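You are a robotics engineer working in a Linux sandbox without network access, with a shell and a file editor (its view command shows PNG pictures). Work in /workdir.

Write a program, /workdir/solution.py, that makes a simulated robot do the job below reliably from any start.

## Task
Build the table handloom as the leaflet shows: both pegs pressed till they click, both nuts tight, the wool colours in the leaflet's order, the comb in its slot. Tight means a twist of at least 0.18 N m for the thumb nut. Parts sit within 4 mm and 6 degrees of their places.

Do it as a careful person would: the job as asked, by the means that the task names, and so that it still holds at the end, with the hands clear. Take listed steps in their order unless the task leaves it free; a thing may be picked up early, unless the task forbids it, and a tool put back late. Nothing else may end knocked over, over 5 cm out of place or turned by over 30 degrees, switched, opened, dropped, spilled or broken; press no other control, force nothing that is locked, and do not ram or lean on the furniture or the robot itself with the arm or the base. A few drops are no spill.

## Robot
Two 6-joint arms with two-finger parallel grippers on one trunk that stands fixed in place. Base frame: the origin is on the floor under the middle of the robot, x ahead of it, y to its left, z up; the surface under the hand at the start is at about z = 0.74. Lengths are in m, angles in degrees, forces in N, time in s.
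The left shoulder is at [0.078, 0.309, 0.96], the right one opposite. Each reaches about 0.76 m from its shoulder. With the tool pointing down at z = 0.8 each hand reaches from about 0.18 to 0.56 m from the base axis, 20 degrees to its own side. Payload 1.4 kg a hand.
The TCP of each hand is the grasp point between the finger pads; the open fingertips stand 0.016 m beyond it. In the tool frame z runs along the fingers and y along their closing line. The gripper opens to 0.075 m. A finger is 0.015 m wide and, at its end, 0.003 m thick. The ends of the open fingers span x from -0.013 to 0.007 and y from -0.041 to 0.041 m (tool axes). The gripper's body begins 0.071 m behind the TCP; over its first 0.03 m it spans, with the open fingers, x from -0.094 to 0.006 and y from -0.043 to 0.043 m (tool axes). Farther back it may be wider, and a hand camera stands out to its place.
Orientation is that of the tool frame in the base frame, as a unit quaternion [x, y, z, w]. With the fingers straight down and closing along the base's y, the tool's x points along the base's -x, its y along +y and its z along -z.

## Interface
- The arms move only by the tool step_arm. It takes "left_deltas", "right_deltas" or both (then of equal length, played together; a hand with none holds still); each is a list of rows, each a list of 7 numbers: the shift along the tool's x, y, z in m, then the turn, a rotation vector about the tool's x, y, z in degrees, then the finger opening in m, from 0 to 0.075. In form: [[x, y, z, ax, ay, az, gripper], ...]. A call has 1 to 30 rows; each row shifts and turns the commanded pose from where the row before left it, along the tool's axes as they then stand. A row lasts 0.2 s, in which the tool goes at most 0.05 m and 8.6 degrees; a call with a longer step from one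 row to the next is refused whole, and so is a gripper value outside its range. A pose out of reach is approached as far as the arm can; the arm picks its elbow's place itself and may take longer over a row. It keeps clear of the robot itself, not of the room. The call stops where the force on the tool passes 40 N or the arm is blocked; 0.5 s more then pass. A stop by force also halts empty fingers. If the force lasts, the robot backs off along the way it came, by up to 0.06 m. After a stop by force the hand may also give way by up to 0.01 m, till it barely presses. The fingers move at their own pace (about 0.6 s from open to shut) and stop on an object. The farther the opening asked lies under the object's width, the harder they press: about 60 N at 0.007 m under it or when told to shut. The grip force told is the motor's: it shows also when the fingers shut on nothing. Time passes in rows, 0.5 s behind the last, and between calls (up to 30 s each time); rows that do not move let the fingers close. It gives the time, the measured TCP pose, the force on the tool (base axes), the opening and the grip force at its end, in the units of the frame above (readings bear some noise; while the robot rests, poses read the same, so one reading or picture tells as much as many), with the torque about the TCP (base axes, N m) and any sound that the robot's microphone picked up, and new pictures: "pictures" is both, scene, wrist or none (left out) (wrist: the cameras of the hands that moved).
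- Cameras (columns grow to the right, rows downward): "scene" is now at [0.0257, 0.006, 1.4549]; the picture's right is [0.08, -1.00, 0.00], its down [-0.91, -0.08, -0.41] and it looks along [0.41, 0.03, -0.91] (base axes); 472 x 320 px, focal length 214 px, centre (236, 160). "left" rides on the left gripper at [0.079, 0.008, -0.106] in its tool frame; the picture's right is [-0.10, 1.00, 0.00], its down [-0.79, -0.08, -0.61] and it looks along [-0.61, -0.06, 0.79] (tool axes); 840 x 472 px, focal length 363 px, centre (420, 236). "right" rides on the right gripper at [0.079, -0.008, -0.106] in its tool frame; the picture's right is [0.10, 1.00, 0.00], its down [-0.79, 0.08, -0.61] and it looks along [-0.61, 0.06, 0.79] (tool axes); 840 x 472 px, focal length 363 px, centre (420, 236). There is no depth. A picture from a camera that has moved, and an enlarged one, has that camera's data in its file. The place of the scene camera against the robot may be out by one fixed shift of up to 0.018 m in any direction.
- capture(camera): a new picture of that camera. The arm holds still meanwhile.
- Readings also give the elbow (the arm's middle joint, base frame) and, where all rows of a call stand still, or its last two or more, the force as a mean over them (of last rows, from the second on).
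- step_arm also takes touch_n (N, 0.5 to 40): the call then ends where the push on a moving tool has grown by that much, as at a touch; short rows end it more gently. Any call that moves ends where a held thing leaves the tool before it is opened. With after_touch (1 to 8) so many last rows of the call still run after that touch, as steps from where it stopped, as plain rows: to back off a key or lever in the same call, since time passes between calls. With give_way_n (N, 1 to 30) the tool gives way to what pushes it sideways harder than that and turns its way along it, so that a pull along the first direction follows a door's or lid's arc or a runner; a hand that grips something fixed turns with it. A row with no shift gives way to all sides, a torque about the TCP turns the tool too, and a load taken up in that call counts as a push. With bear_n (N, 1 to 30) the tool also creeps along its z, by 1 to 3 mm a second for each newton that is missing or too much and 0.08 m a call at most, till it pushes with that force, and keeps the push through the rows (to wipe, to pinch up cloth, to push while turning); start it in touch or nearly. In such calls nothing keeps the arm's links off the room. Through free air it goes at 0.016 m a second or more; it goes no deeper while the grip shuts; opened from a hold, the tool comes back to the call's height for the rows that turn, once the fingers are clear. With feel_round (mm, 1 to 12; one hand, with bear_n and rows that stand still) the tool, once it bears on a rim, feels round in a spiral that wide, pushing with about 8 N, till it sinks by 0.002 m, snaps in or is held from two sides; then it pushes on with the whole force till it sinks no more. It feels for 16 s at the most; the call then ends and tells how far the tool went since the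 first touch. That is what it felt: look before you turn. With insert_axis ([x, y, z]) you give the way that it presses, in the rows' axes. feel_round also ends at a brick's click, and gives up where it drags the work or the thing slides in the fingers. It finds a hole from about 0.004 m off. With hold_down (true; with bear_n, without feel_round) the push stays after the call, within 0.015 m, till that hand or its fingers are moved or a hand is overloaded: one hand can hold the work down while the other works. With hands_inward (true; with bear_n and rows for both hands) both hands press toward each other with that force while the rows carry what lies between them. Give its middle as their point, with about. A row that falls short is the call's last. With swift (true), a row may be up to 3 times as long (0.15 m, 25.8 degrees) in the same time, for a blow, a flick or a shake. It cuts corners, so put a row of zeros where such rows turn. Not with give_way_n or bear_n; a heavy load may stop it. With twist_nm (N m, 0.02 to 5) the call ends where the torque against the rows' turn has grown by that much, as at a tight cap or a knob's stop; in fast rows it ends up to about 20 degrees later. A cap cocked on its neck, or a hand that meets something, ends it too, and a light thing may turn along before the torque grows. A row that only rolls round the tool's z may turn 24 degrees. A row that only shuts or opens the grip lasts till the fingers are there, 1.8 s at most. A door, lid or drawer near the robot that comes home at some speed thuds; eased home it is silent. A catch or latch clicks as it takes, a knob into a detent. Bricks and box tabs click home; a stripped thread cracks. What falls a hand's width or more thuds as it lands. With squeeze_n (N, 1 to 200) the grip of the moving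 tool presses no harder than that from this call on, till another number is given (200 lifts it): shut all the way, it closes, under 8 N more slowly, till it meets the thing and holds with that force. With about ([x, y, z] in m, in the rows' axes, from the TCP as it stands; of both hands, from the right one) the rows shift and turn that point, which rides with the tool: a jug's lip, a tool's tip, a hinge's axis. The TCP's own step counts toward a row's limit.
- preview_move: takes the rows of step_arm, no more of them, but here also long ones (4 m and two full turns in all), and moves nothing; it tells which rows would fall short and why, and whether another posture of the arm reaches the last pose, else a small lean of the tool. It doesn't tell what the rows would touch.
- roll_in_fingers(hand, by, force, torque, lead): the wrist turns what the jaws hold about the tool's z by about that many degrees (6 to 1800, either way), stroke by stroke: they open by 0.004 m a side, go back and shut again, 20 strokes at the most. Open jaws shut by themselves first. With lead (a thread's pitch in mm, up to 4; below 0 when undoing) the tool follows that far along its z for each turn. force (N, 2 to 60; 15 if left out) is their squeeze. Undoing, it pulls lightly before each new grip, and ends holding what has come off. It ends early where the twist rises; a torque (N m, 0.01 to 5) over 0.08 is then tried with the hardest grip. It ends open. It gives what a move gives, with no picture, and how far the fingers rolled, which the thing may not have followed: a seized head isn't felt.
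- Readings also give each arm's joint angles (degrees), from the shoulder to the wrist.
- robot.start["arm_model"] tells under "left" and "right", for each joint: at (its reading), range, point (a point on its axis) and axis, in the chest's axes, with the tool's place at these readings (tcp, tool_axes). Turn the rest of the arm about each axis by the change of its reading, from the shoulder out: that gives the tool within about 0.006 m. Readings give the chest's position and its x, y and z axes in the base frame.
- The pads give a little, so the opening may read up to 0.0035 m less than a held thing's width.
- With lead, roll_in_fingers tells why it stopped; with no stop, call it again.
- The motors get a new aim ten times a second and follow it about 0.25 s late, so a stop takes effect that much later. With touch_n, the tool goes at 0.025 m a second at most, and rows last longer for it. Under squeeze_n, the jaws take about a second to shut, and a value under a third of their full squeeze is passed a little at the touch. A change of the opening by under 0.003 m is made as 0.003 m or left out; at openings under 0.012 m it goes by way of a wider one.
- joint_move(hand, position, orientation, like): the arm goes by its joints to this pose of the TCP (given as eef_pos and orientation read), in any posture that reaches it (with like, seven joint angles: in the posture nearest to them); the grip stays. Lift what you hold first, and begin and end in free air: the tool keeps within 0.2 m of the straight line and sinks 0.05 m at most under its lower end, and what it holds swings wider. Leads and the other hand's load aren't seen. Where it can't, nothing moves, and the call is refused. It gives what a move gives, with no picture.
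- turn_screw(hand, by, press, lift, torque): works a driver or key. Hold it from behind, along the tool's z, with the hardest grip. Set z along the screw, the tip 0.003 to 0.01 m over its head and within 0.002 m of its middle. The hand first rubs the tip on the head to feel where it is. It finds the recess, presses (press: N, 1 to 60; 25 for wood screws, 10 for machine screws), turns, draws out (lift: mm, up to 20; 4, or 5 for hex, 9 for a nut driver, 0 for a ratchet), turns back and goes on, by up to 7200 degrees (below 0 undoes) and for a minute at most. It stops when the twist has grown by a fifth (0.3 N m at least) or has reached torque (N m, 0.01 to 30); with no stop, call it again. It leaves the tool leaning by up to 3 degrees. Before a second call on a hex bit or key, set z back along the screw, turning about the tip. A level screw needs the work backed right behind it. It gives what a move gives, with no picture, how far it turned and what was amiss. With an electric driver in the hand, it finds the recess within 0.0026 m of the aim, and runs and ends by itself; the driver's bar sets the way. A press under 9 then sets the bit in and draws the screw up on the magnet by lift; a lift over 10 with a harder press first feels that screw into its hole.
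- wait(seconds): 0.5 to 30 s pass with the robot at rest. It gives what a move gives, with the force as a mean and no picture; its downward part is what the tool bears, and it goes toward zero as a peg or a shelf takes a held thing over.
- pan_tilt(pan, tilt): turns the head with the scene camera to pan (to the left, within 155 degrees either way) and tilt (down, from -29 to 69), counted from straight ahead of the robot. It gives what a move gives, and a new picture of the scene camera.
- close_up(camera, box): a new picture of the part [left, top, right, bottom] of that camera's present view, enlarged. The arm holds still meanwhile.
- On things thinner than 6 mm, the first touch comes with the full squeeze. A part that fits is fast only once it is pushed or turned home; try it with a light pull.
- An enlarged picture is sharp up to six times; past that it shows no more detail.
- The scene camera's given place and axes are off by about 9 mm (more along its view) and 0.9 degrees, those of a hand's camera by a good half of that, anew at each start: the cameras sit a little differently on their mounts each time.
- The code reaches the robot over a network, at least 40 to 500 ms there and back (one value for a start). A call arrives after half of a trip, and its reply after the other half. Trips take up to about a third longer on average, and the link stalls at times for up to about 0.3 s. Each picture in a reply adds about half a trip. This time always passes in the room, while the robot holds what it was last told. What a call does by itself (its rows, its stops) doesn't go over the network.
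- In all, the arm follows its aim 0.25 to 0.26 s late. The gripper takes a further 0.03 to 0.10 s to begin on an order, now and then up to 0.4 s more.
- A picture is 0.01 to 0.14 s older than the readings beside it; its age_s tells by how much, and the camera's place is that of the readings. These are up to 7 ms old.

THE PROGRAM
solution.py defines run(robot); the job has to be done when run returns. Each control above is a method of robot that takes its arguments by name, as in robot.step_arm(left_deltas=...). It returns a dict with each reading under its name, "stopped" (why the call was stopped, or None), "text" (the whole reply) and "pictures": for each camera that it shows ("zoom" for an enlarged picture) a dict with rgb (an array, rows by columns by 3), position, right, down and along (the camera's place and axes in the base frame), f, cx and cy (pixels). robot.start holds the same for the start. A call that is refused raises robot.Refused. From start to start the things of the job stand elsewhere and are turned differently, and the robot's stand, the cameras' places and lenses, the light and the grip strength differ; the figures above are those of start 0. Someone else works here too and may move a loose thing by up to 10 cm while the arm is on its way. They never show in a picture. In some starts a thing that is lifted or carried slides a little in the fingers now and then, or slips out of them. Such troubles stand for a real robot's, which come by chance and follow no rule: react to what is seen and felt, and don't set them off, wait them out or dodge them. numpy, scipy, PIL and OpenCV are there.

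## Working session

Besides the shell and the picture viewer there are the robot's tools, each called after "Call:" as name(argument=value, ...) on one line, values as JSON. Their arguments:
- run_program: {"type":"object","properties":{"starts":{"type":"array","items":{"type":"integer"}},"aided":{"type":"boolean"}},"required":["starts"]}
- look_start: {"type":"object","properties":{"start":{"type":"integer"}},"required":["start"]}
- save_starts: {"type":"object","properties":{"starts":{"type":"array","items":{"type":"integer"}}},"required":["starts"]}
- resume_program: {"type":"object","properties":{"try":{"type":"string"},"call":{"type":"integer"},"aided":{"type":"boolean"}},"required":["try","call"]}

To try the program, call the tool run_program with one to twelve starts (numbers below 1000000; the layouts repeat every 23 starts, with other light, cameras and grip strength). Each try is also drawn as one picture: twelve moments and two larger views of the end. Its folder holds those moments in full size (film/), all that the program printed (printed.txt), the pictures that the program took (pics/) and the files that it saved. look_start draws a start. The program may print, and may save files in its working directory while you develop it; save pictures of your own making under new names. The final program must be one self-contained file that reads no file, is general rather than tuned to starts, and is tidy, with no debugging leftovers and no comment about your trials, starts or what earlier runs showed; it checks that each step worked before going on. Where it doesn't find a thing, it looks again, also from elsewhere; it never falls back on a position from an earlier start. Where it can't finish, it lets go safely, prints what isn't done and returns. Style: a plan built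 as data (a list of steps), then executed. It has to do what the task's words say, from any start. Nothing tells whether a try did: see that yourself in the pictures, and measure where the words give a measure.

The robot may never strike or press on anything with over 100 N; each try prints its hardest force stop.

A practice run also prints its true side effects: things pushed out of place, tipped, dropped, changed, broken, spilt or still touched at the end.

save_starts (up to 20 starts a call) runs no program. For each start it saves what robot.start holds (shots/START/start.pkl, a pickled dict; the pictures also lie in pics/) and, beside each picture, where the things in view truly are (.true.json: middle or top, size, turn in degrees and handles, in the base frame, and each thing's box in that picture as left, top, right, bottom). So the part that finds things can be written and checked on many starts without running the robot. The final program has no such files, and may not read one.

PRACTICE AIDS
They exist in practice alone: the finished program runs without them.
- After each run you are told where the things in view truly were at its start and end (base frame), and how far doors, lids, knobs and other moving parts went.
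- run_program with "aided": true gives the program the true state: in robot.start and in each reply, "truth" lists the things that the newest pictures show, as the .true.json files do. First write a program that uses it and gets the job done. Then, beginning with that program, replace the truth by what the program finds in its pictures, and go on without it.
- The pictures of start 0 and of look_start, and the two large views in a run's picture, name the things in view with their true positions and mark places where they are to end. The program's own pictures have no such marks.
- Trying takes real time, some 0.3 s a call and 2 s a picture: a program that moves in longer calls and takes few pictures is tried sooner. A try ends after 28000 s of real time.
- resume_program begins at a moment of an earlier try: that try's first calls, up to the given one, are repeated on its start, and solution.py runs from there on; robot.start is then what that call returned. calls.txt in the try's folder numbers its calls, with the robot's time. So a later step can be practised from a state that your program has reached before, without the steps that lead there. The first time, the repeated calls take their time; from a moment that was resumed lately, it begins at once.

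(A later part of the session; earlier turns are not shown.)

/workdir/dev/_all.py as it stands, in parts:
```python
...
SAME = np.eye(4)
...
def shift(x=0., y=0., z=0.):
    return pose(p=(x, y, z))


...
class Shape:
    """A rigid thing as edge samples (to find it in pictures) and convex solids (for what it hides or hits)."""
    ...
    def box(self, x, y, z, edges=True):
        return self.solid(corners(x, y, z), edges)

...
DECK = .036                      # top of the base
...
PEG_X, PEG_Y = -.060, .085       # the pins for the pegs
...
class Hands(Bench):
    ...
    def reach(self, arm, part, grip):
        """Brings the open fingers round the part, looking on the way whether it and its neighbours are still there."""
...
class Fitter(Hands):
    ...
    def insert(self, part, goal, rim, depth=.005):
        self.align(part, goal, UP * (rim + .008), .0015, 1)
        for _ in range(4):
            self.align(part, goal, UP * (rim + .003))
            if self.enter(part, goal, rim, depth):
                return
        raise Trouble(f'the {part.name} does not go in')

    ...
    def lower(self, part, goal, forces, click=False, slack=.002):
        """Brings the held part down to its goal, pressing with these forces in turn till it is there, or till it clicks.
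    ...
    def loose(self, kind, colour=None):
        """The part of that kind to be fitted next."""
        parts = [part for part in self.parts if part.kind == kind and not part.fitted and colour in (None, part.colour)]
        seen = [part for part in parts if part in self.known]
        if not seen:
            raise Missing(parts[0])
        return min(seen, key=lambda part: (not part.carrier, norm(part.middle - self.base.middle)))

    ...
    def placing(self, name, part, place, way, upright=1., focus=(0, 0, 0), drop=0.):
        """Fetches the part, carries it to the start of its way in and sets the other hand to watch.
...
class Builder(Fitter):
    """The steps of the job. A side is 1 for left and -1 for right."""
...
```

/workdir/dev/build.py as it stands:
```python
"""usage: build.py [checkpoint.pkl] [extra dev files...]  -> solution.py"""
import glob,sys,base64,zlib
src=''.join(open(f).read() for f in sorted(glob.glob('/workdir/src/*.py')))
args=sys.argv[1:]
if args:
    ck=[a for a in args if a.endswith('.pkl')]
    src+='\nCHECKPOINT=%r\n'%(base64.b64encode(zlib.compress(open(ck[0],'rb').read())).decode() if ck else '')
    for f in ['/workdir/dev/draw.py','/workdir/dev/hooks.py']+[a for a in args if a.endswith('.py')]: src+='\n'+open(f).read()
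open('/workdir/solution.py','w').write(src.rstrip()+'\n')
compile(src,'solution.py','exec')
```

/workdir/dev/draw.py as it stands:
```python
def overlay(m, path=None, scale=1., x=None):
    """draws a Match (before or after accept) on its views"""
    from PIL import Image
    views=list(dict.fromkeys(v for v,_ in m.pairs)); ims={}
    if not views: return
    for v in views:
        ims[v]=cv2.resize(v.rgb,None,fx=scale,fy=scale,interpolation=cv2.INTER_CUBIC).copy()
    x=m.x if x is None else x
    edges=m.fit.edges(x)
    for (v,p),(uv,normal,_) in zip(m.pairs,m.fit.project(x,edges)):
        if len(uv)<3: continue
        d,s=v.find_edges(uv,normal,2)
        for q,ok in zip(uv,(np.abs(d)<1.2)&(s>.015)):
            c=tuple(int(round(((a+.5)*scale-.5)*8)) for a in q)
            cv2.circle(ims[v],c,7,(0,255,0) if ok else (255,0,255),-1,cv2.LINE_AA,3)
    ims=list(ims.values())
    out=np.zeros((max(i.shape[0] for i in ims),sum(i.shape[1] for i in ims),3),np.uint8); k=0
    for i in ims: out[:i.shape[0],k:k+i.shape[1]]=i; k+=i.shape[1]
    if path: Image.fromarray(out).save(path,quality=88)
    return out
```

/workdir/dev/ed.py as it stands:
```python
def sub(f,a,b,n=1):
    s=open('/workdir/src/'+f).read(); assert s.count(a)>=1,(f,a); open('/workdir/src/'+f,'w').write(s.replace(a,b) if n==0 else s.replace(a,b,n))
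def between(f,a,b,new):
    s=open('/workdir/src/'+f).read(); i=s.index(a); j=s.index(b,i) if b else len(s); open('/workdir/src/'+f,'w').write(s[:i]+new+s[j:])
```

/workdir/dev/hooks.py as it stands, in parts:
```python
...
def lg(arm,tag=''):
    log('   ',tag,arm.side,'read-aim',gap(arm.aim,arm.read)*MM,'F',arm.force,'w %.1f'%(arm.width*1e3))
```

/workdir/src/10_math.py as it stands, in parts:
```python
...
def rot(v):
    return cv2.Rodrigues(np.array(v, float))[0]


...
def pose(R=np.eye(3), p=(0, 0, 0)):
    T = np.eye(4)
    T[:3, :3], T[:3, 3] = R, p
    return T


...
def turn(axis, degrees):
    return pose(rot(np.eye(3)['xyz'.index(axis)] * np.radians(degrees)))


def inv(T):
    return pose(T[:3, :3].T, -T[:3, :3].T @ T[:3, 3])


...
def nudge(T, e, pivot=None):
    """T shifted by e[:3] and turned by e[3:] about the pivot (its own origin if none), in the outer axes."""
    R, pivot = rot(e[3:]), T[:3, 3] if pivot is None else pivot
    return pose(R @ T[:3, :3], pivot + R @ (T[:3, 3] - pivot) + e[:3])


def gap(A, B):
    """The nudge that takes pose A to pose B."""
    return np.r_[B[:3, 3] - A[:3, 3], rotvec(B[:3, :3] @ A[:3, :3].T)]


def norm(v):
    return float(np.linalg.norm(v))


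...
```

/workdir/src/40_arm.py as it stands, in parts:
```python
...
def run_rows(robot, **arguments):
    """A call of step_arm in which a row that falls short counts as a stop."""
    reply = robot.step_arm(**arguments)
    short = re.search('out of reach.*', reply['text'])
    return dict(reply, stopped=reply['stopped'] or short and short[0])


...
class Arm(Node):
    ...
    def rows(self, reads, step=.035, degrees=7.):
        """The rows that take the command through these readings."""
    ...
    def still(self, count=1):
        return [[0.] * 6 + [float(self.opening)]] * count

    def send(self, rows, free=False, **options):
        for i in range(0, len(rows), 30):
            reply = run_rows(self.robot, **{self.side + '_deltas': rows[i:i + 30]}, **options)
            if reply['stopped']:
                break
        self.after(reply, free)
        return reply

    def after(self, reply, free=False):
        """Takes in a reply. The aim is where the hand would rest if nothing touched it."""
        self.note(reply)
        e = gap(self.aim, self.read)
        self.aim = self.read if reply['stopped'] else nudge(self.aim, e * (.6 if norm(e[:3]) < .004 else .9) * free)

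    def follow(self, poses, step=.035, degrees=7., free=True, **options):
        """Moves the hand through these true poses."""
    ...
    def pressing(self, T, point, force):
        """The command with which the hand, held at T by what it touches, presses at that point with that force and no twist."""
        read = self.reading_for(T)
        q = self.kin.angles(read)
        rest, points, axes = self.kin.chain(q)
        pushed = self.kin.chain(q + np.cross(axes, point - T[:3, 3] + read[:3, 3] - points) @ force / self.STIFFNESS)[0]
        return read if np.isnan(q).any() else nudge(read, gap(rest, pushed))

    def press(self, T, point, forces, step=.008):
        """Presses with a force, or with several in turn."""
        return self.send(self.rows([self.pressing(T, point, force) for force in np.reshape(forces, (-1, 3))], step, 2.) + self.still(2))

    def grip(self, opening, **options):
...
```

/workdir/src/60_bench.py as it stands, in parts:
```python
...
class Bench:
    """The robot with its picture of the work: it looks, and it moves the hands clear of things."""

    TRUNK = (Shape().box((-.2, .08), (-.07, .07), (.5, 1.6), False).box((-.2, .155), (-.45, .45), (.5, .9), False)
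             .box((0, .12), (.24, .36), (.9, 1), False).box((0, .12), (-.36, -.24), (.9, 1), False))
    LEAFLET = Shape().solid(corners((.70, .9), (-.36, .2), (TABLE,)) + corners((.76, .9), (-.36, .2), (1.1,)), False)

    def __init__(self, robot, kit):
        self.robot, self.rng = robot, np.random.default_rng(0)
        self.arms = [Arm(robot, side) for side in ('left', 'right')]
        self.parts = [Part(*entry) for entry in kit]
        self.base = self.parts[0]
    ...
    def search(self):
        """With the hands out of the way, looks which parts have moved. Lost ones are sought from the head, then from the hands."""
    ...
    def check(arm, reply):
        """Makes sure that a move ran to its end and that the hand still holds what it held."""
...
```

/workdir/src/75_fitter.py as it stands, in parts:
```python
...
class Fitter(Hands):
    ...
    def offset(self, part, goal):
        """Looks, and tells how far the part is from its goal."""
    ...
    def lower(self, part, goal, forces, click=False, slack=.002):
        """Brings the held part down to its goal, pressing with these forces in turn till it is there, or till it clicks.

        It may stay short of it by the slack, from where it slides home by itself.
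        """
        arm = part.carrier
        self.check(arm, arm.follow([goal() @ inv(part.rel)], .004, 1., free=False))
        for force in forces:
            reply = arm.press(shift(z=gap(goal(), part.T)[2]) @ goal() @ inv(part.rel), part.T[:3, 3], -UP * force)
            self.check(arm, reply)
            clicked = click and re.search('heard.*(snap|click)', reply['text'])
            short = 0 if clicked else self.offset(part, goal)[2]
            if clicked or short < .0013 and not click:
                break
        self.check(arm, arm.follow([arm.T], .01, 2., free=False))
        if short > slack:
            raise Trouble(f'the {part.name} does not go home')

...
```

```bash
cd /workdir && python - <<'E'
exec(open('/workdir/dev/ed.py').read())
sub('60_bench.py',".box((-.2, .155), (-.45, .45), (.5, .9), False)",".box((-.2, .167), (-.45, .45), (.5, .9), False)")
sub('40_arm.py',"""    short = re.search('out of reach.*', reply['text'])
    return dict(reply, stopped=reply['stopped'] or short and short[0])
""","""    short = None if reply['stopped'] else re.search(r'out of reach.*?row (\\d+)(?:.*short by ([\\d.]+) m)?.*', reply['text'])
    return dict(reply, short=short, stopped=reply['stopped'] or short and short[0])
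""")
sub('40_arm.py',"""    def send(self, rows, free=False, **options):
        for i in range(0, len(rows), 30):
            reply = run_rows(self.robot, **{self.side + '_deltas': rows[i:i + 30]}, **options)
            if reply['stopped']:
                break
        self.after(reply, free)
        return reply
""","""    def send(self, rows, free=False, **options):
        \"\"\"Plays the rows. Where one falls short, the command stays as far as it has got, and may still press.\"\"\"
        for i in range(0, len(rows), 30):
            reply = run_rows(self.robot, **{self.side + '_deltas': rows[i:i + 30]}, **options)
            if reply['stopped']:
                break
        aim, short = self.aim, reply['short']
        self.after(reply, free)
        if short and short[2] and not free:
            for row in rows[i + int(short[1]):][::-1]:
                aim = aim @ inv(pose(rot(np.radians(row[3:6])), row[:3]))
            e = gap(aim, self.read)
            self.aim = nudge(aim, e * min(1, float(short[2]) / (norm(e[:3]) + 1e-6)))
        return reply
""")
sub('40_arm.py',"""        \"\"\"Presses with a force, or with several in turn.\"\"\"
        return self.send(self.rows([self.pressing(T, point, force) for force in np.reshape(forces, (-1, 3))], step, 2.) + self.still(2))
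""","""        \"\"\"Presses with a force, or with several in turn. A row that falls short only makes the push weaker.\"\"\"
        reply = self.send(self.rows([self.pressing(T, point, force) for force in np.reshape(forces, (-1, 3))], step, 2.) + self.still(2))
        return dict(reply, stopped=None) if reply['short'] else reply
""")
sub('75_fitter.py',"""            self.check(arm, reply)
            clicked = click and re.search('heard.*(snap|click)', reply['text'])
            short = 0 if clicked else self.offset(part, goal)[2]
            if clicked or short < .0013 and not click:
                break
""","""            if click and re.search('heard.*(snap|click)', reply['text']):
                short = 0
                break
            self.check(arm, reply)
            short = self.offset(part, goal)[2]
            if short < .0013 and not click:
                break
""")
E
grep -n "def rot\b\|def rot(" -A4 src/10_math.py; grep -n "def gap" -A12 src/10_math.py; python dev/build.py; nproc; python - <<'E'
import re
p=r'out of reach.*?row (\d+)(?:.*short by ([\d.]+) m)?.*'
for t in ["right hand out of reach, approached as far as the arm can: row 5 (row 5: the arm would meet the robot's body; short by 0.006 m and 1.0 degrees)\nright j","left hand out of reach, approached as far as the arm can: rows 12, 13 (row 12: xx)"]:
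    m=re.search(p,t); print(m and m.groups())
E
(for s in 0 1 2 3 4 5 6 7 8 9 10 11; do echo $s; done) | xargs -P 4 -I{} sh -c 'timeout 500 python dev/dry.py {} 2>&1 | tail -1 | cut -c1-330'
```

```text
44:def rot(v):
45-    return cv2.Rodrigues(np.array(v, float))[0]
46-
47-
48-def rotvec(R):
80:def gap(A, B):
81-    """The nudge that takes pose A to pose B."""
82-    return np.r_[B[:3, 3] - A[:3, 3], rotvec(B[:3, :3] @ A[:3, :3].T)]
83-
84-
85-def norm(v):
86-    return float(np.linalg.norm(v))
87-
88-
89-def angle(a, b):
90-    return float(np.degrees(np.arccos(np.clip(unit(a) @ unit(b), -1, 1))))
91-
92-
2
('5', '0.006')
('12', None)
2 125s bas:l29 r29 375,0 | upr:l0 r79 @40 w25 | upr:l0 <l 3s 64> r50 @10 w31 | peg:<r 6s 33> r0 @0 w37(12s) | peg:<r 3s 64> r0 @0 w37 | rod:r10 <r 3s 48> @45 w25 | rod:<r 3s 65> r0 @45 w25 | rod:<r 3s 46> r10 @9 w22 | rai:l29 @30 w22 | nut:<l 5s 47> l40 @39 w25 | nut:10/96 | nut:l19 @19 w25 | nut:9/96 | bob:r40 @39 w25 | bob:r40
0 129s bas:l10 r19 375,17 | upr:l9 <r 6s 21> r58 @50 w31 | upr:l29 <r 9s 63> <r 8s 45> r74 @9 w31(22s) | peg:<r 6s 34> r0 <r 3s 53> @0 w37(13s) | peg:r0 <r 5s 45> @0 w37 | rod:r10 @45 w25 | rod:r10 <r 3s 52> @45 w25 | rod:<r 3s 43> r20 @19 w22 | rai:l20 @19 w22 | nut:<l 3s 49> l39 @40 w22 | nut:10/96 | nut:l9 @10 w25 | nut:9/96 
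1 152s bas:l0 r29 375,54 | upr:l9 <r 6s 19> r65 @60 w37(12s) | upr:l29 <r 17s None> <r 4s 65> r74 @10 <l 6s 40> w31(33s) | peg:<r 6s 34> r0 <r 4s 50> @0 w37(15s) | peg:r0 @0 w37 | rod:r10 <r 10s 58> @45 w25(14s) | rod:<r 3s 72> r0 @44 w31 | rod:r20 @20 w22 | rai:l20 @19 w22 | nut:<l 3s 45> l29 @29 w25 | nut:10/96 | nut:l9 @9 w25
3 159s bas:l19 r30 399,0 | upr:l9 <r 6s 25> r58 @50 w31 | upr:l9 <r 7s 61> <r 6s 28> r58 @9 w31(24s) | peg:<r 7s 32> r0 <r 4s 60> @0 w31(15s) | peg:r0 @0 w37 | rod:r10 <r 15s 53> @45 w22(19s) | rod:r10 <r 6s 51> @45 w22 | rod:r20 <r 3s 42> @19 <l 2s 71> w25 | rai:l30 @29 w22 | nut:<l 5s 46> l40 @40 w25 | nut:10/96 | nut:l19 @20 
4 138s bas:l20 r29 375,12 | upr:l9 <r 5s 26> r58 @50 w31 | upr:l20 <r 8s 62> <r 7s 26> r58 @9 w31(22s) | peg:<r 5s 33> r0 <r 3s 56> @0 w38 | peg:r0 @0 w38 | rod:r10 <r 12s 54> @45 w25(16s) | rod:r0 <r 3s 72> @45 w25 | rod:r20 @19 w31 | rai:l30 @30 w22 | nut:<l 3s 44> l39 @40 w25 | nut:10/96 | nut:l9 @9 w25 | nut:9/96 | bob:r39 @
5 137s bas:l19 r19 402,0 | upr:l19 <r 6s 23> r63 @49 w31 | upr:l20 <r 8s 61> <r 6s 28> r67 @10 w31(23s) | peg:r0 <r 3s 46> @0 w31 | peg:r0 @0 w38 | rod:r20 <r 7s 63> @48 w25 | rod:r9 <r 10s 59> @45 w25(13s) | rod:r20 <r 3s 31> @19 w31 | rai:l30 @30 w22 | nut:<l 3s 44> l39 @39 w25 | nut:10/96 | nut:l19 @19 w31 | nut:9/96 | bob:r3
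6 139s bas:l9 r39 375,83 | upr:l0 r83 @50 w22 | upr:l29 r74 @10 w31 | peg:<r 8s 40> r19 @19 w37(14s) | peg:r0 @0 w37 | rod:r10 <r 3s 50> @45 w22 | rod:<r 4s 45> r0 <r 4s 61> @45 w31 | rod:r0 @45 w25 | rai:l19 @19 w22 | nut:<l 5s 54> l30 @30 w25 | nut:19/96 | nut:r19 <r 3s 55> l19 @19 w25(18s) | nut:9/96 | bob:r39 @40 w25 | bob:r
7 140s bas:l29 r10 375,-23 | upr:l30 <r 7s 36> r74 @39 w25(12s) | upr:l30 <r 6s 58> <r 7s 56> r94 @19 w31(19s) | peg:<r 3s 37> r0 @0 w31 | peg:<r 4s 74> r0 <r 7s 51> @0 w38(14s) | rod:r10 <r 3s 59> @45 w25 | rod:<r 3s 80> r0 <r 3s 59> @45 w25 | rod:r10 @9 w22 | rai:l30 @30 w22 | nut:<l 8s 44> l39 @40 w25 | nut:10/96 | nut:l19 @1
9 144s bas:l9 r30 375,14 | upr:l0 <r 7s 19> r79 @49 w31 | upr:l29 <r 19s None> r74 @10 w31(25s) | peg:<r 5s 31> r0 @0 w37 | peg:r0 @0 w37 | rod:r10 <r 5s 59> @45 w22 | rod:r9 <r 8s 45> @45 w22(13s) | rod:r20 @19 w31 | rai:l20 @19 w25 | nut:<l 5s 59> l39 @40 w22 | nut:10/96 | nut:l10 @10 w25 | nut:9/96 | bob:r39 @40 w25 | bob:r39
8 148s bas:l9 r39 375,63 | upr:l9 <r 6s 22> r65 @60 w37(12s) | upr:l29 <r 20s None> <r 4s 54> r74 @9 w31(32s) | peg:<r 5s 33> r10 @10 w37(12s) | peg:<r 2s 78> r0 <r 3s 43> @0 w37 | rod:<r 3s 54> r10 <r 5s 62> @45 w25 | rod:r10 @45 w25 | rod:r20 @19 w22 | rai:l19 @19 w22 | nut:<l 7s 43> l30 @29 w25 | nut:19/96 | nut:l9 @10 w25 | 
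10 131s bas:l9 r30 375,14 | upr:l0 <r 6s 20> r79 @50 w31(12s) | upr:l30 <r 9s 68> <r 6s 44> r74 @9 w31(21s) | peg:<r 6s 36> r0 @0 w37(12s) | peg:<r 4s 69> r0 <r 7s 42> @0 w37(14s) | rod:r10 <r 9s 64> @45 w25(13s) | rod:r10 @45 w25 | rod:r20 <r 3s 35> @19 w22 | rai:l20 @20 w22 | nut:<l 6s 49> l40 @39 w22 | nut:10/96 | nut:l9 @10 
11 133s bas:l19 r39 399,33 | upr:l19 <r 7s 32> r63 @50 w31(12s) | upr:l29 <r 10s 69> <r 8s 43> r74 @9 w31(23s) | peg:<r 6s 30> r0 <r 10s 46> @0 w37(22s) | peg:r0 @0 w37 | rod:r10 <r 10s 56> @45 w25(13s) | rod:r10 <r 9s 44> @45 w25(12s) | rod:r20 @19 w22 | rai:l29 @30 w22 | nut:<l 7s 41> l39 @40 w22 | nut:19/96 | nut:l19 @19 w31 
```

```bash
cd /workdir && cat > /tmp/deep.py <<'E'
LAST=7
def press_peg(self, side):
    self.furniture[0]=(Shape().box((-.2, .08), (-.07, .07), (.5, 1.6), False).box((-.2, .155), (-.45, .45), (.5, .9), False).box((0, .12), (.24, .36), (.9, 1), False).box((0, .12), (-.36, -.24), (.9, 1), False),SAME)
    part, place = self.loose('peg'), lambda: self.base.T @ shift(PEG_X, side * PEG_Y, DECK)
    with self.placing(('peg', side), part, place, [(0, 0, .035)], upright=10) as goal:
        self.insert(part, goal, .018)
        self.lower(part, goal, (4, 8, 26, 28), click=True, slack=.0013)
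        lg(part.carrier,'eased')
Builder.press_peg=press_peg
E
python dev/build.py runs/058_start250164/ck_239_s05.pkl dev/full.py /tmp/deep.py
```

```text
(no output)
```

Call:
resume_program(try="058_start250164", call=239, aided=true)

```text
start 250164: the program ran to its end; ended at 519 s after 140 calls; force stops 0; side effects: none; picture: runs/063_start250164/film.png
truly, at the start (base frame, m): loom base middle [0.572, -0.033, 0.767], turned -92.0 degrees; warp beam middle [0.463, -0.275, 0.757], turned 6.0 degrees; red heddle rod middle [0.469, -0.321, 0.754], turned 6.0 degrees; warp beam middle [0.474, -0.368, 0.757], turned 6.0 degrees; loom upright middle [0.518, 0.365, 0.754], turned -80.0 degrees; loom upright middle [0.527, 0.277, 0.754], turned -80.0 degrees; bobbin rail middle [0.5, 0.178, 0.766], turned 6.0 degrees; red wool bobbin middle [0.584, -0.409, 0.764], turned -84.0 degrees; blue wool bobbin middle [0.425, -0.427, 0.764], turned -84.0 degrees; cream wool bobbin middle [0.512, -0.478, 0.764], turned -84.0 degrees; green wool bobbin middle [0.591, -0.469, 0.764], turned -84.0 degrees; yellow wool bobbin middle [0.432, -0.488, 0.764], turned -84.0 degrees; black wool bobbin middle [0.505, -0.418, 0.764], turned -84.0 degrees; small beating comb middle [0.362, 0.255, 0.755], turned -174.0 degrees; warping peg middle [0.346, -0.436, 0.77], turned -84.0 degrees; thumb nut middle [0.337, 0.356, 0.755], turned -84.0 degrees
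truly, at the end (base frame, m): loom base middle [0.362, -0.03, 0.767], turned -87.0 degrees; warp beam middle [0.463, -0.275, 0.757], turned 6.0 degrees; red heddle rod middle [0.469, -0.321, 0.754], turned 6.0 degrees; warp beam middle [0.474, -0.368, 0.757], turned 6.0 degrees; loom upright middle [0.389, -0.139, 0.843], turned -87.0 degrees; loom upright middle [0.378, 0.081, 0.843], turned -87.0 degrees; bobbin rail middle [0.5, 0.178, 0.766], turned 6.0 degrees; small beating comb middle [0.362, 0.255, 0.755], turned -174.0 degrees; warping peg middle [0.298, 0.052, 0.8], turned -20.0 degrees; thumb nut middle [0.337, 0.356, 0.755], turned -84.0 degrees; warping peg middle [0.307, -0.118, 0.8], turned -21.0 degrees; thumb nut middle [0.387, 0.361, 0.755], turned -84.0 degrees; right loom tray middle [0.466, -0.385, 0.747], turned -84.0 degrees; left loom tray middle [0.47, 0.276, 0.747], turned -84.0 degrees
calls 379 real 278 troubles []
```

```bash
cd /workdir && python dev/build.py; grep -E 'STEP|confirm|!!!|eased|snap|reach' runs/063_start250164/log.txt | cut -c1-250
```

```text
[245] ##### STEP 5 ('press_peg', 1)
[316]   call 316 step_arm {} | right hand out of reach, approached as far as the arm can: row 9 (row 9: the arm would meet the robot's body; short by 0.004 m and 1.0 degrees) / heard: snap
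[317]     eased right read-aim [ 3.9  2.9  6.2  0.6 -1.2  0.1] F [ 0.1 -0.6 -2.7] w 20.0
[322]    confirm ('peg', 1) True [-0.1  0.2  0.2 -0.1  0.   0. ]
[322] ##### STEP 6 ('press_peg', -1)
[373]   call 373 step_arm {} | heard: snap
[374]     eased right read-aim [ 6.9  2.2  7.8  0.5 -1.9 -0. ] F [-0.7  0.4  5.3] w 20.4
[379]    confirm ('peg', -1) True [-0.1  0.   0.4 -0.1  0.   0. ]
```

```bash
cd /workdir && python dev/build.py && cp solution.py dev/final_v2.py && diff dev/final_v1.py solution.py | grep -c '^[<>]'; grep -nE 'CHECKPOINT|open\(|truth' solution.py; awk 'length>135' solution.py | wc -l; awk '{ if (length>m) m=length } END {print m}' solution.py
```

```text
26
4
139
```

Call:
run_program(starts=[94316,20999,408735,6906,713007,51127], aided=false)

```text
start 94316: the program ran to its end; ended at 2172 s after 1438 calls; force stops 0; side effects: none; picture: runs/064_start94316/film.png
truly, at the start (base frame, m): loom base middle [0.572, -0.034, 0.767], turned -92.0 degrees; warp beam middle [0.463, -0.275, 0.757], turned 6.0 degrees; red heddle rod middle [0.469, -0.322, 0.754], turned 6.0 degrees; warp beam middle [0.474, -0.368, 0.757], turned 6.0 degrees; loom upright middle [0.518, 0.365, 0.754], turned -80.0 degrees; loom upright middle [0.527, 0.277, 0.754], turned -80.0 degrees; bobbin rail middle [0.5, 0.177, 0.766], turned 6.0 degrees; red wool bobbin middle [0.584, -0.41, 0.764], turned -84.0 degrees; blue wool bobbin middle [0.425, -0.428, 0.764], turned -84.0 degrees; cream wool bobbin middle [0.512, -0.479, 0.764], turned -84.0 degrees; green wool bobbin middle [0.591, -0.47, 0.764], turned -84.0 degrees; yellow wool bobbin middle [0.432, -0.488, 0.764], turned -84.0 degrees; black wool bobbin middle [0.505, -0.419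, 0.764], turned -84.0 degrees; small beating comb middle [0.362, 0.255, 0.755], turned -174.0 degrees; warping peg middle [0.346, -0.437, 0.77], turned -84.0 degrees; thumb nut middle [0.337, 0.356, 0.755], turned -84.0 degrees
truly, at the end (base frame, m): loom base middle [0.362, -0.028, 0.767], turned -86.0 degrees; warp beam middle [0.369, -0.025, 0.801], turned 94.0 degrees; red heddle rod middle [0.369, -0.026, 0.845], turned 94.0 degrees; warp beam middle [0.369, -0.027, 0.889], turned 94.0 degrees; loom upright middle [0.392, -0.136, 0.843], turned -86.0 degrees; loom upright middle [0.375, 0.084, 0.843], turned -87.0 degrees; bobbin rail middle [0.397, -0.024, 0.932], turned -86.0 degrees; red wool bobbin middle [0.392, 0.043, 0.944], turned 12.0 degrees; blue wool bobbin middle [0.393, 0.016, 0.944], turned -19.0 degrees; cream wool bobbin middle [0.395, -0.011, 0.944], turned 83.0 degrees; green wool bobbin middle [0.398, -0.038, 0.944], turned 57.0 degrees; yellow wool bobbin middle [0.4, -0.064, 0.944], turned 25.0 degrees; black wool bobbin middle [0.402, -0.091, 0.944], turned -18.0 degrees; small beating comb middle [0.3, -0.033, 0.789], turned -86.0 degrees; warping peg middle [0.296, 0.052, 0.8], turned -19.0 degrees; thumb nut middle [0.405, -0.135, 0.935], turned -124.0 degrees
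The loom is built.

start 20999: the program ran to its end; ended at 2066 s after 1425 calls; force stops 0; side effects: none; picture: runs/064_start20999/film.png
truly, at the start (base frame, m): loom base middle [0.548, 0.055, 0.767], turned -99.0 degrees; warp beam middle [0.501, -0.165, 0.757], turned -1.0 degrees; red heddle rod middle [0.501, -0.212, 0.754], turned -1.0 degrees; warp beam middle [0.5, -0.258, 0.757], turned -1.0 degrees; loom upright middle [0.547, 0.465, 0.754], turned -93.0 degrees; loom upright middle [0.537, 0.377, 0.754], turned -93.0 degrees; bobbin rail middle [0.489, 0.286, 0.766], turned -7.0 degrees; red wool bobbin middle [0.604, -0.314, 0.764], turned -91.0 degrees; blue wool bobbin middle [0.444, -0.311, 0.764], turned -91.0 degrees; cream wool bobbin middle [0.523, -0.373, 0.764], turned -91.0 degrees; green wool bobbin middle [0.603, -0.374, 0.764], turned -91.0 degrees; yellow wool bobbin middle [0.443, -0.372, 0.764], turned -91.0 degrees; black wool bobbin middle [0.524, -0.312, 0.764], turned -91.0 degrees; small beating comb middle [0.371, 0.392, 0.755], turned 173.0 degrees; warping peg middle [0.364, -0.31, 0.77], turned -91.0 degrees; thumb nut middle [0.369, 0.496, 0.755], turned -97.0 degrees
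truly, at the end (base frame, m): loom base middle [0.372, 0.023, 0.767], turned -91.0 degrees; warp beam middle [0.379, 0.023, 0.801], turned 89.0 degrees; red heddle rod middle [0.38, 0.023, 0.845], turned 89.0 degrees; warp beam middle [0.381, 0.024, 0.889], turned 89.0 degrees; loom upright middle [0.392, -0.087, 0.843], turned -91.0 degrees; loom upright middle [0.394, 0.133, 0.843], turned -91.0 degrees; bobbin rail middle [0.407, 0.022, 0.932], turned -90.0 degrees; red wool bobbin middle [0.407, 0.09, 0.944], turned -8.0 degrees; blue wool bobbin middle [0.407, 0.062, 0.944], turned 43.0 degrees; cream wool bobbin middle [0.406, 0.035, 0.944], turned 44.0 degrees; green wool bobbin middle [0.406, 0.009, 0.944], turned 23.0 degrees; yellow wool bobbin middle [0.407, -0.019, 0.944], turned 66.0 degrees; black wool bobbin middle [0.406, -0.046, 0.944], turned 43.0 degrees; small beating comb middle [0.31, 0.023, 0.789], turned -91.0 degrees; warping peg middle [0.313, 0.108, 0.8], turned -15.0 degrees; thumb nut middle [0.408, 0.132, 0.935], turned 177.0 degrees
The loom is built.

start 408735: the program ran to its end; ended at 2412 s after 1432 calls; force stops 0; side effects: none; picture: runs/064_start408735/film.png
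truly, at the start (base frame, m): loom base middle [0.584, -0.017, 0.767], turned -89.0 degrees; warp beam middle [0.476, -0.26, 0.757], turned 5.0 degrees; red heddle rod middle [0.48, -0.306, 0.754], turned 5.0 degrees; warp beam middle [0.483, -0.353, 0.757], turned 5.0 degrees; loom upright middle [0.534, 0.392, 0.754], turned -83.0 degrees; loom upright middle [0.538, 0.303, 0.754], turned -83.0 degrees; bobbin rail middle [0.506, 0.206, 0.766], turned 2.0 degrees; blue wool bobbin middle [0.433, -0.411, 0.764], turned -85.0 degrees; cream wool bobbin middle [0.518, -0.465, 0.764], turned -85.0 degrees; green wool bobbin middle [0.598, -0.458, 0.764], turned -85.0 degrees; yellow wool bobbin middle [0.438, -0.471, 0.764], turned -85.0 degrees; black wool bobbin middle [0.513, -0.404, 0.764], turned -85.0 degrees; small beating comb middle [0.373, 0.29, 0.755], turned -178.0 degrees; warping peg middle [0.353, -0.418, 0.77], turned -85.0 degrees; thumb nut middle [0.353, 0.393, 0.755], turned -88.0 degrees; warping peg middle [0.359, -0.478, 0.77], turned -85.0 degrees
truly, at the end (base frame, m): loom base middle [0.372, 0.001, 0.767], turned -88.0 degrees; warp beam middle [0.38, 0.002, 0.801], turned 92.0 degrees; red heddle rod middle [0.38, 0.001, 0.845], turned 92.0 degrees; warp beam middle [0.38, 0.001, 0.889], turned 92.0 degrees; loom upright middle [0.397, -0.108, 0.843], turned -88.0 degrees; loom upright middle [0.39, 0.112, 0.843], turned -89.0 degrees; bobbin rail middle [0.408, 0.002, 0.932], turned -88.0 degrees; red wool bobbin middle [0.405, 0.069, 0.944], turned 37.0 degrees; blue wool bobbin middle [0.406, 0.042, 0.944], turned 80.0 degrees; cream wool bobbin middle [0.407, 0.015, 0.944], turned 51.0 degrees; green wool bobbin middle [0.408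, -0.012, 0.944], turned 35.0 degrees; yellow wool bobbin middle [0.409, -0.039, 0.944], turned 35.0 degrees; black wool bobbin middle [0.41, -0.066, 0.944], turned 35.0 degrees; small beating comb middle [0.311, -0.002, 0.789], turned -88.0 degrees; warping peg middle [0.309, 0.084, 0.8], turned -8.0 degrees; thumb nut middle [0.411, -0.107, 0.935], turned -160.0 degrees
The loom is built.

start 6906: the program ran to its end; ended at 2359 s after 1557 calls; force stops 0; side effects: none; picture: runs/064_start6906/film.png
truly, at the start (base frame, m): loom base middle [0.592, 0.119, 0.767], turned -83.0 degrees; warp beam middle [0.471, -0.103, 0.757], turned 2.0 degrees; red heddle rod middle [0.473, -0.15, 0.754], turned 2.0 degrees; warp beam middle [0.474, -0.196, 0.757], turned 2.0 degrees; loom upright middle [0.535, 0.531, 0.754], turned -94.0 degrees; loom upright middle [0.522, 0.444, 0.754], turned -94.0 degrees; bobbin rail middle [0.472, 0.354, 0.766], turned -8.0 degrees; red wool bobbin middle [0.581, -0.247, 0.764], turned -88.0 degrees; blue wool bobbin middle [0.421, -0.252, 0.764], turned -88.0 degrees; cream wool bobbin middle [0.503, -0.31, 0.764], turned -88.0 degrees; green wool bobbin middle [0.583, -0.307, 0.764], turned -88.0 degrees; yellow wool bobbin middle [0.423, -0.312, 0.764], turned -88.0 degrees; black wool bobbin middle [0.501, -0.249, 0.764], turned -88.0 degrees; small beating comb middle [0.357, 0.462, 0.755], turned 172.0 degrees; warping peg middle [0.341, -0.254, 0.77], turned -88.0 degrees; thumb nut middle [0.357, 0.566, 0.755], turned -98.0 degrees
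truly, at the end (base frame, m): loom base middle [0.373, 0.081, 0.767], turned -91.0 degrees; warp beam middle [0.38, 0.082, 0.801], turned 89.0 degrees; red heddle rod middle [0.38, 0.081, 0.845], turned 89.0 degrees; warp beam middle [0.38, 0.083, 0.889], turned 89.0 degrees; loom upright middle [0.392, -0.029, 0.843], turned -91.0 degrees; loom upright middle [0.396, 0.191, 0.843], turned -92.0 degrees; bobbin rail middle [0.408, 0.08, 0.932], turned -91.0 degrees; red wool bobbin middle [0.409, 0.148, 0.944], turned 1.0 degrees; blue wool bobbin middle [0.409, 0.12, 0.944], turned -59.0 degrees; cream wool bobbin middle [0.408, 0.093, 0.944], turned 49.0 degrees; green wool bobbin middle [0.408, 0.066, 0.944], turned 46.0 degrees; yellow wool bobbin middle [0.407, 0.039, 0.944], turned 69.0 degrees; black wool bobbin middle [0.406, 0.012, 0.944], turned -44.0 degrees; small beating comb middle [0.311, 0.082, 0.789], turned -92.0 degrees; warping peg middle [0.314, 0.167, 0.801], turned -88.0 degrees; thumb nut middle [0.41, 0.19, 0.935], turned -141.0 degrees
The loom is built.

start 713007: the program did not end by itself; ended at 1766 s after 1323 calls; force stops 0; side effects: none; picture: runs/064_start713007/film.png
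truly, at the start (base frame, m): loom base middle [0.546, -0.11, 0.767], turned -89.0 degrees; warp beam middle [0.467, -0.317, 0.757], turned 3.0 degrees; red heddle rod middle [0.47, -0.363, 0.754], turned 3.0 degrees; warp beam middle [0.472, -0.41, 0.757], turned 3.0 degrees; loom upright middle [0.571, 0.308, 0.754], turned -103.0 degrees; loom upright middle [0.545, 0.224, 0.754], turned -103.0 degrees; bobbin rail middle [0.482, 0.142, 0.766], turned -17.0 degrees; blue wool bobbin middle [0.419, -0.466, 0.764], turned -87.0 degrees; cream wool bobbin middle [0.502, -0.523, 0.764], turned -87.0 degrees; green wool bobbin middle [0.582, -0.519, 0.764], turned -87.0 degrees; yellow wool bobbin middle [0.422, -0.527, 0.764], turned -87.0 degrees; black wool bobbin middle [0.499, -0.462, 0.764], turned -87.0 degrees; small beating comb middle [0.385, 0.267, 0.755], turned 163.0 degrees; warping peg middle [0.34, -0.47, 0.77], turned -87.0 degrees; thumb nut middle [0.401, 0.37, 0.755], turned -107.0 degrees; warping peg middle [0.342, -0.53, 0.77], turned -87.0 degrees
truly, at the end (base frame, m): loom base middle [0.379, -0.053, 0.767], turned -91.0 degrees; warp beam middle [0.386, -0.053, 0.801], turned 89.0 degrees; red heddle rod middle [0.387, -0.054, 0.845], turned 89.0 degrees; warp beam middle [0.387, -0.053, 0.889], turned 89.0 degrees; loom upright middle [0.399, -0.163, 0.843], turned -91.0 degrees; loom upright middle [0.402, 0.056, 0.843], turned -91.0 degrees; bobbin rail middle [0.414, -0.054, 0.932], turned -91.0 degrees; red wool bobbin middle [0.415, 0.014, 0.944], turned -17.0 degrees; blue wool bobbin middle [0.415, -0.014, 0.944], turned 110.0 degrees; cream wool bobbin middle [0.415, -0.04, 0.944], turned 64.0 degrees; green wool bobbin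 middle [0.413, -0.068, 0.944], turned 47.0 degrees; yellow wool bobbin middle [0.413, -0.094, 0.944], turned 65.0 degrees; black wool bobbin middle [0.412, -0.122, 0.944], turned -25.0 degrees; warping peg middle [0.32, 0.033, 0.801], turned -13.0 degrees; thumb nut middle [0.415, 0.056, 0.935], turned -134.0 degrees; warping peg middle [0.318, -0.137, 0.8], turned 150.0 degrees

start 51127: the program ran to its end; ended at 2051 s after 1434 calls; force stops 0; side effects: none; picture: runs/064_start51127/film.png
truly, at the start (base frame, m): loom base middle [0.534, 0.131, 0.767], turned -87.0 degrees; warp beam middle [0.414, -0.118, 0.757], turned 8.0 degrees; red heddle rod middle [0.42, -0.164, 0.754], turned 8.0 degrees; warp beam middle [0.426, -0.21, 0.757], turned 8.0 degrees; loom upright middle [0.507, 0.534, 0.754], turned -87.0 degrees; loom upright middle [0.505, 0.446, 0.754], turned -87.0 degrees; bobbin rail middle [0.467, 0.35, 0.766], turned -1.0 degrees; red wool bobbin middle [0.538, -0.249, 0.764], turned -82.0 degrees; blue wool bobbin middle [0.379, -0.271, 0.764], turned -82.0 degrees; cream wool bobbin middle [0.467, -0.32, 0.764], turned -82.0 degrees; green wool bobbin middle [0.546, -0.309, 0.764], turned -82.0 degrees; yellow wool bobbin middle [0.387, -0.331, 0.764], turned -82.0 degrees; black wool bobbin middle [0.458, -0.26, 0.764], turned -82.0 degrees; small beating comb middle [0.339, 0.443, 0.755], turned 179.0 degrees; warping peg middle [0.3, -0.281, 0.77], turned -82.0 degrees; thumb nut middle [0.326, 0.547, 0.755], turned -91.0 degrees
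truly, at the end (base frame, m): loom base middle [0.368, 0.071, 0.767], turned -95.0 degrees; warp beam middle [0.375, 0.072, 0.801], turned 85.0 degrees; red heddle rod middle [0.374, 0.069, 0.845], turned 85.0 degrees; warp beam middle [0.375, 0.072, 0.889], turned 85.0 degrees; loom upright middle [0.379, -0.041, 0.843], turned -95.0 degrees; loom upright middle [0.399, 0.178, 0.843], turned -96.0 degrees; bobbin rail middle [0.402, 0.067, 0.932], turned -95.0 degrees; red wool bobbin middle [0.408, 0.134, 0.944], turned 19.0 degrees; blue wool bobbin middle [0.405, 0.108, 0.944], turned 49.0 degrees; cream wool bobbin middle [0.403, 0.081, 0.944], turned 62.0 degrees; green wool bobbin middle [0.4, 0.054, 0.944], turned 33.0 degrees; yellow wool bobbin middle [0.398, 0.027, 0.944], turned 30.0 degrees; black wool bobbin middle [0.395, 0.001, 0.944], turned -12.0 degrees; small beating comb middle [0.306, 0.077, 0.789], turned -95.0 degrees; warping peg middle [0.315, 0.161, 0.8], turned 78.0 degrees; thumb nut middle [0.412, 0.177, 0.935], turned 102.0 degrees
The loom is built.
```

```bash
cd /workdir && ls runs/064_start713007/ && tail -n 30 runs/064_start713007/calls.txt && echo ---- && cat runs/064_start713007/printed.txt | tail -n 20 && ls runs/064_start713007/pics | tail -n 10
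```

```text
calls.txt
film
film.png
pics
printed.txt
solution.py
1294 1748.9 s capture
1295 1749.0 s close_up
1296 1749.9 s close_up
1297 1750.0 s capture
1298 1750.1 s close_up
1299 1751.7 s step_arm
1300 1752.4 s step_arm
1301 1753.2 s step_arm
1302 1753.3 s close_up
1303 1753.4 s capture
1304 1753.5 s close_up
1305 1755.2 s step_arm
1306 1755.2 s close_up
1307 1755.3 s capture
1308 1755.4 s close_up
1309 1757.8 s step_arm
1310 1757.9 s close_up
1311 1758.0 s capture
1312 1758.1 s close_up
1313 1760.2 s step_arm
1314 1761.4 s step_arm
1315 1761.4 s close_up
1316 1761.5 s capture
1317 1761.7 s close_up
1318 1763.3 s step_arm
1319 1764.7 s step_arm
1320 1766.0 s step_arm
1321 1766.2 s close_up
1322 1766.3 s capture
1323 1766.4 s close_up
----
968_zoom.json
968_zoom.png
980_left.json
980_left.png
981_zoom.json
981_zoom.png
993_left.json
993_left.png
994_zoom.json
994_zoom.png
```

```bash
cd /workdir && for r in runs/064_*; do echo $r; wc -l $r/calls.txt; tail -n 1 $r/calls.txt | cut -c1-150; ls -la --time-style=full-iso $r | head -20 | tail -n 8; done; diff solution.py dev/final_v2.py && echo same
```

```text
runs/064_start20999
1425 runs/064_start20999/calls.txt
1425 2065.8 s close_up
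drwxr-xr-x   4 agent agent    4096 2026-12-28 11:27:01.633705308 +0000 .
drwxr-xr-x 159 agent agent    4096 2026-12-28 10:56:30.821628088 +0000 ..
-rw-r--r--   1 agent agent   31068 1970-01-01 00:00:00.000000000 +0000 calls.txt
drwxr-xr-x   2 agent agent    4096 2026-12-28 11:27:01.501705303 +0000 film
-rw-r--r--   1 agent agent 1613511 1970-01-01 00:00:00.000000000 +0000 film.png
drwxr-xr-x   2 agent agent   40960 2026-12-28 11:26:24.657703749 +0000 pics
-rw-r--r--   1 agent agent      19 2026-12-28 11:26:25.357703778 +0000 printed.txt
-rw-r--r--   1 agent agent  120858 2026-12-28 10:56:17.455432340 +0000 solution.py
runs/064_start408735
1432 runs/064_start408735/calls.txt
1432 2411.6 s close_up
drwxr-xr-x   4 agent agent    4096 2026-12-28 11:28:49.377709853 +0000 .
drwxr-xr-x 159 agent agent    4096 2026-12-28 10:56:30.821628088 +0000 ..
-rw-r--r--   1 agent agent   31303 1970-01-01 00:00:00.000000000 +0000 calls.txt
drwxr-xr-x   2 agent agent    4096 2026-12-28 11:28:49.249709847 +0000 film
-rw-r--r--   1 agent agent 1668250 1970-01-01 00:00:00.000000000 +0000 film.png
drwxr-xr-x   2 agent agent   36864 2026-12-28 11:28:07.965708106 +0000 pics
-rw-r--r--   1 agent agent      19 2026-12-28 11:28:08.505708129 +0000 printed.txt
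-rw-r--r--   1 agent agent  120858 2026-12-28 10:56:16.780980107 +0000 solution.py
runs/064_start51127
1434 runs/064_start51127/calls.txt
1434 2050.8 s close_up
drwxr-xr-x   4 agent agent    4096 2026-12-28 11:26:28.265703901 +0000 .
drwxr-xr-x 159 agent agent    4096 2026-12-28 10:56:30.821628088 +0000 ..
-rw-r--r--   1 agent agent   31240 1970-01-01 00:00:00.000000000 +0000 calls.txt
drwxr-xr-x   2 agent agent    4096 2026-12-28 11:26:27.997703890 +0000 film
-rw-r--r--   1 agent agent 1623098 1970-01-01 00:00:00.000000000 +0000 film.png
drwxr-xr-x   2 agent agent   36864 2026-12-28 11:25:43.941702031 +0000 pics
-rw-r--r--   1 agent agent      19 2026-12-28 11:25:44.661702062 +0000 printed.txt
-rw-r--r--   1 agent agent  120858 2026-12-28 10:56:17.074764048 +0000 solution.py
runs/064_start6906
1557 runs/064_start6906/calls.txt
1557 2358.7 s close_up
drwxr-xr-x   4 agent agent    4096 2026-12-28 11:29:45.165712206 +0000 .
drwxr-xr-x 159 agent agent    4096 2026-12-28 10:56:30.821628088 +0000 ..
-rw-r--r--   1 agent agent   34091 1970-01-01 00:00:00.000000000 +0000 calls.txt
drwxr-xr-x   2 agent agent    4096 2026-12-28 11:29:45.029712200 +0000 film
-rw-r--r--   1 agent agent 1653323 1970-01-01 00:00:00.000000000 +0000 film.png
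drwxr-xr-x   2 agent agent   49152 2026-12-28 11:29:02.169710392 +0000 pics
-rw-r--r--   1 agent agent      19 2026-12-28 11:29:02.701710415 +0000 printed.txt
-rw-r--r--   1 agent agent  120858 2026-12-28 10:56:30.844768537 +0000 solution.py
runs/064_start713007
1323 runs/064_start713007/calls.txt
1323 1766.4 s close_up
drwxr-xr-x   4 agent agent    4096 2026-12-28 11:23:24.877696166 +0000 .
drwxr-xr-x 159 agent agent    4096 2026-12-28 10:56:30.821628088 +0000 ..
-rw-r--r--   1 agent agent   28655 1970-01-01 00:00:00.000000000 +0000 calls.txt
drwxr-xr-x   2 agent agent    4096 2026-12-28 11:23:24.401696146 +0000 film
-rw-r--r--   1 agent agent 1578339 1970-01-01 00:00:00.000000000 +0000 film.png
drwxr-xr-x   2 agent agent   36864 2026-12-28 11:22:50.233694705 +0000 pics
-rw-r--r--   1 agent agent       0 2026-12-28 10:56:17.586017893 +0000 printed.txt
-rw-r--r--   1 agent agent  120858 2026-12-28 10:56:17.259234899 +0000 solution.py
runs/064_start94316
1438 runs/064_start94316/calls.txt
1438 2172.1 s close_up
drwxr-xr-x   4 agent agent    4096 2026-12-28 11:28:09.393708166 +0000 .
drwxr-xr-x 159 agent agent    4096 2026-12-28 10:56:30.821628088 +0000 ..
-rw-r--r--   1 agent agent   31380 1970-01-01 00:00:00.000000000 +0000 calls.txt
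drwxr-xr-x   2 agent agent    4096 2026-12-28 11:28:09.273708161 +0000 film
-rw-r--r--   1 agent agent 1624130 1970-01-01 00:00:00.000000000 +0000 film.png
drwxr-xr-x   2 agent agent   36864 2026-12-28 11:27:31.617706573 +0000 pics
-rw-r--r--   1 agent agent      19 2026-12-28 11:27:32.133706595 +0000 printed.txt
-rw-r--r--   1 agent agent  120858 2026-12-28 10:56:30.337363884 +0000 solution.py
same
```

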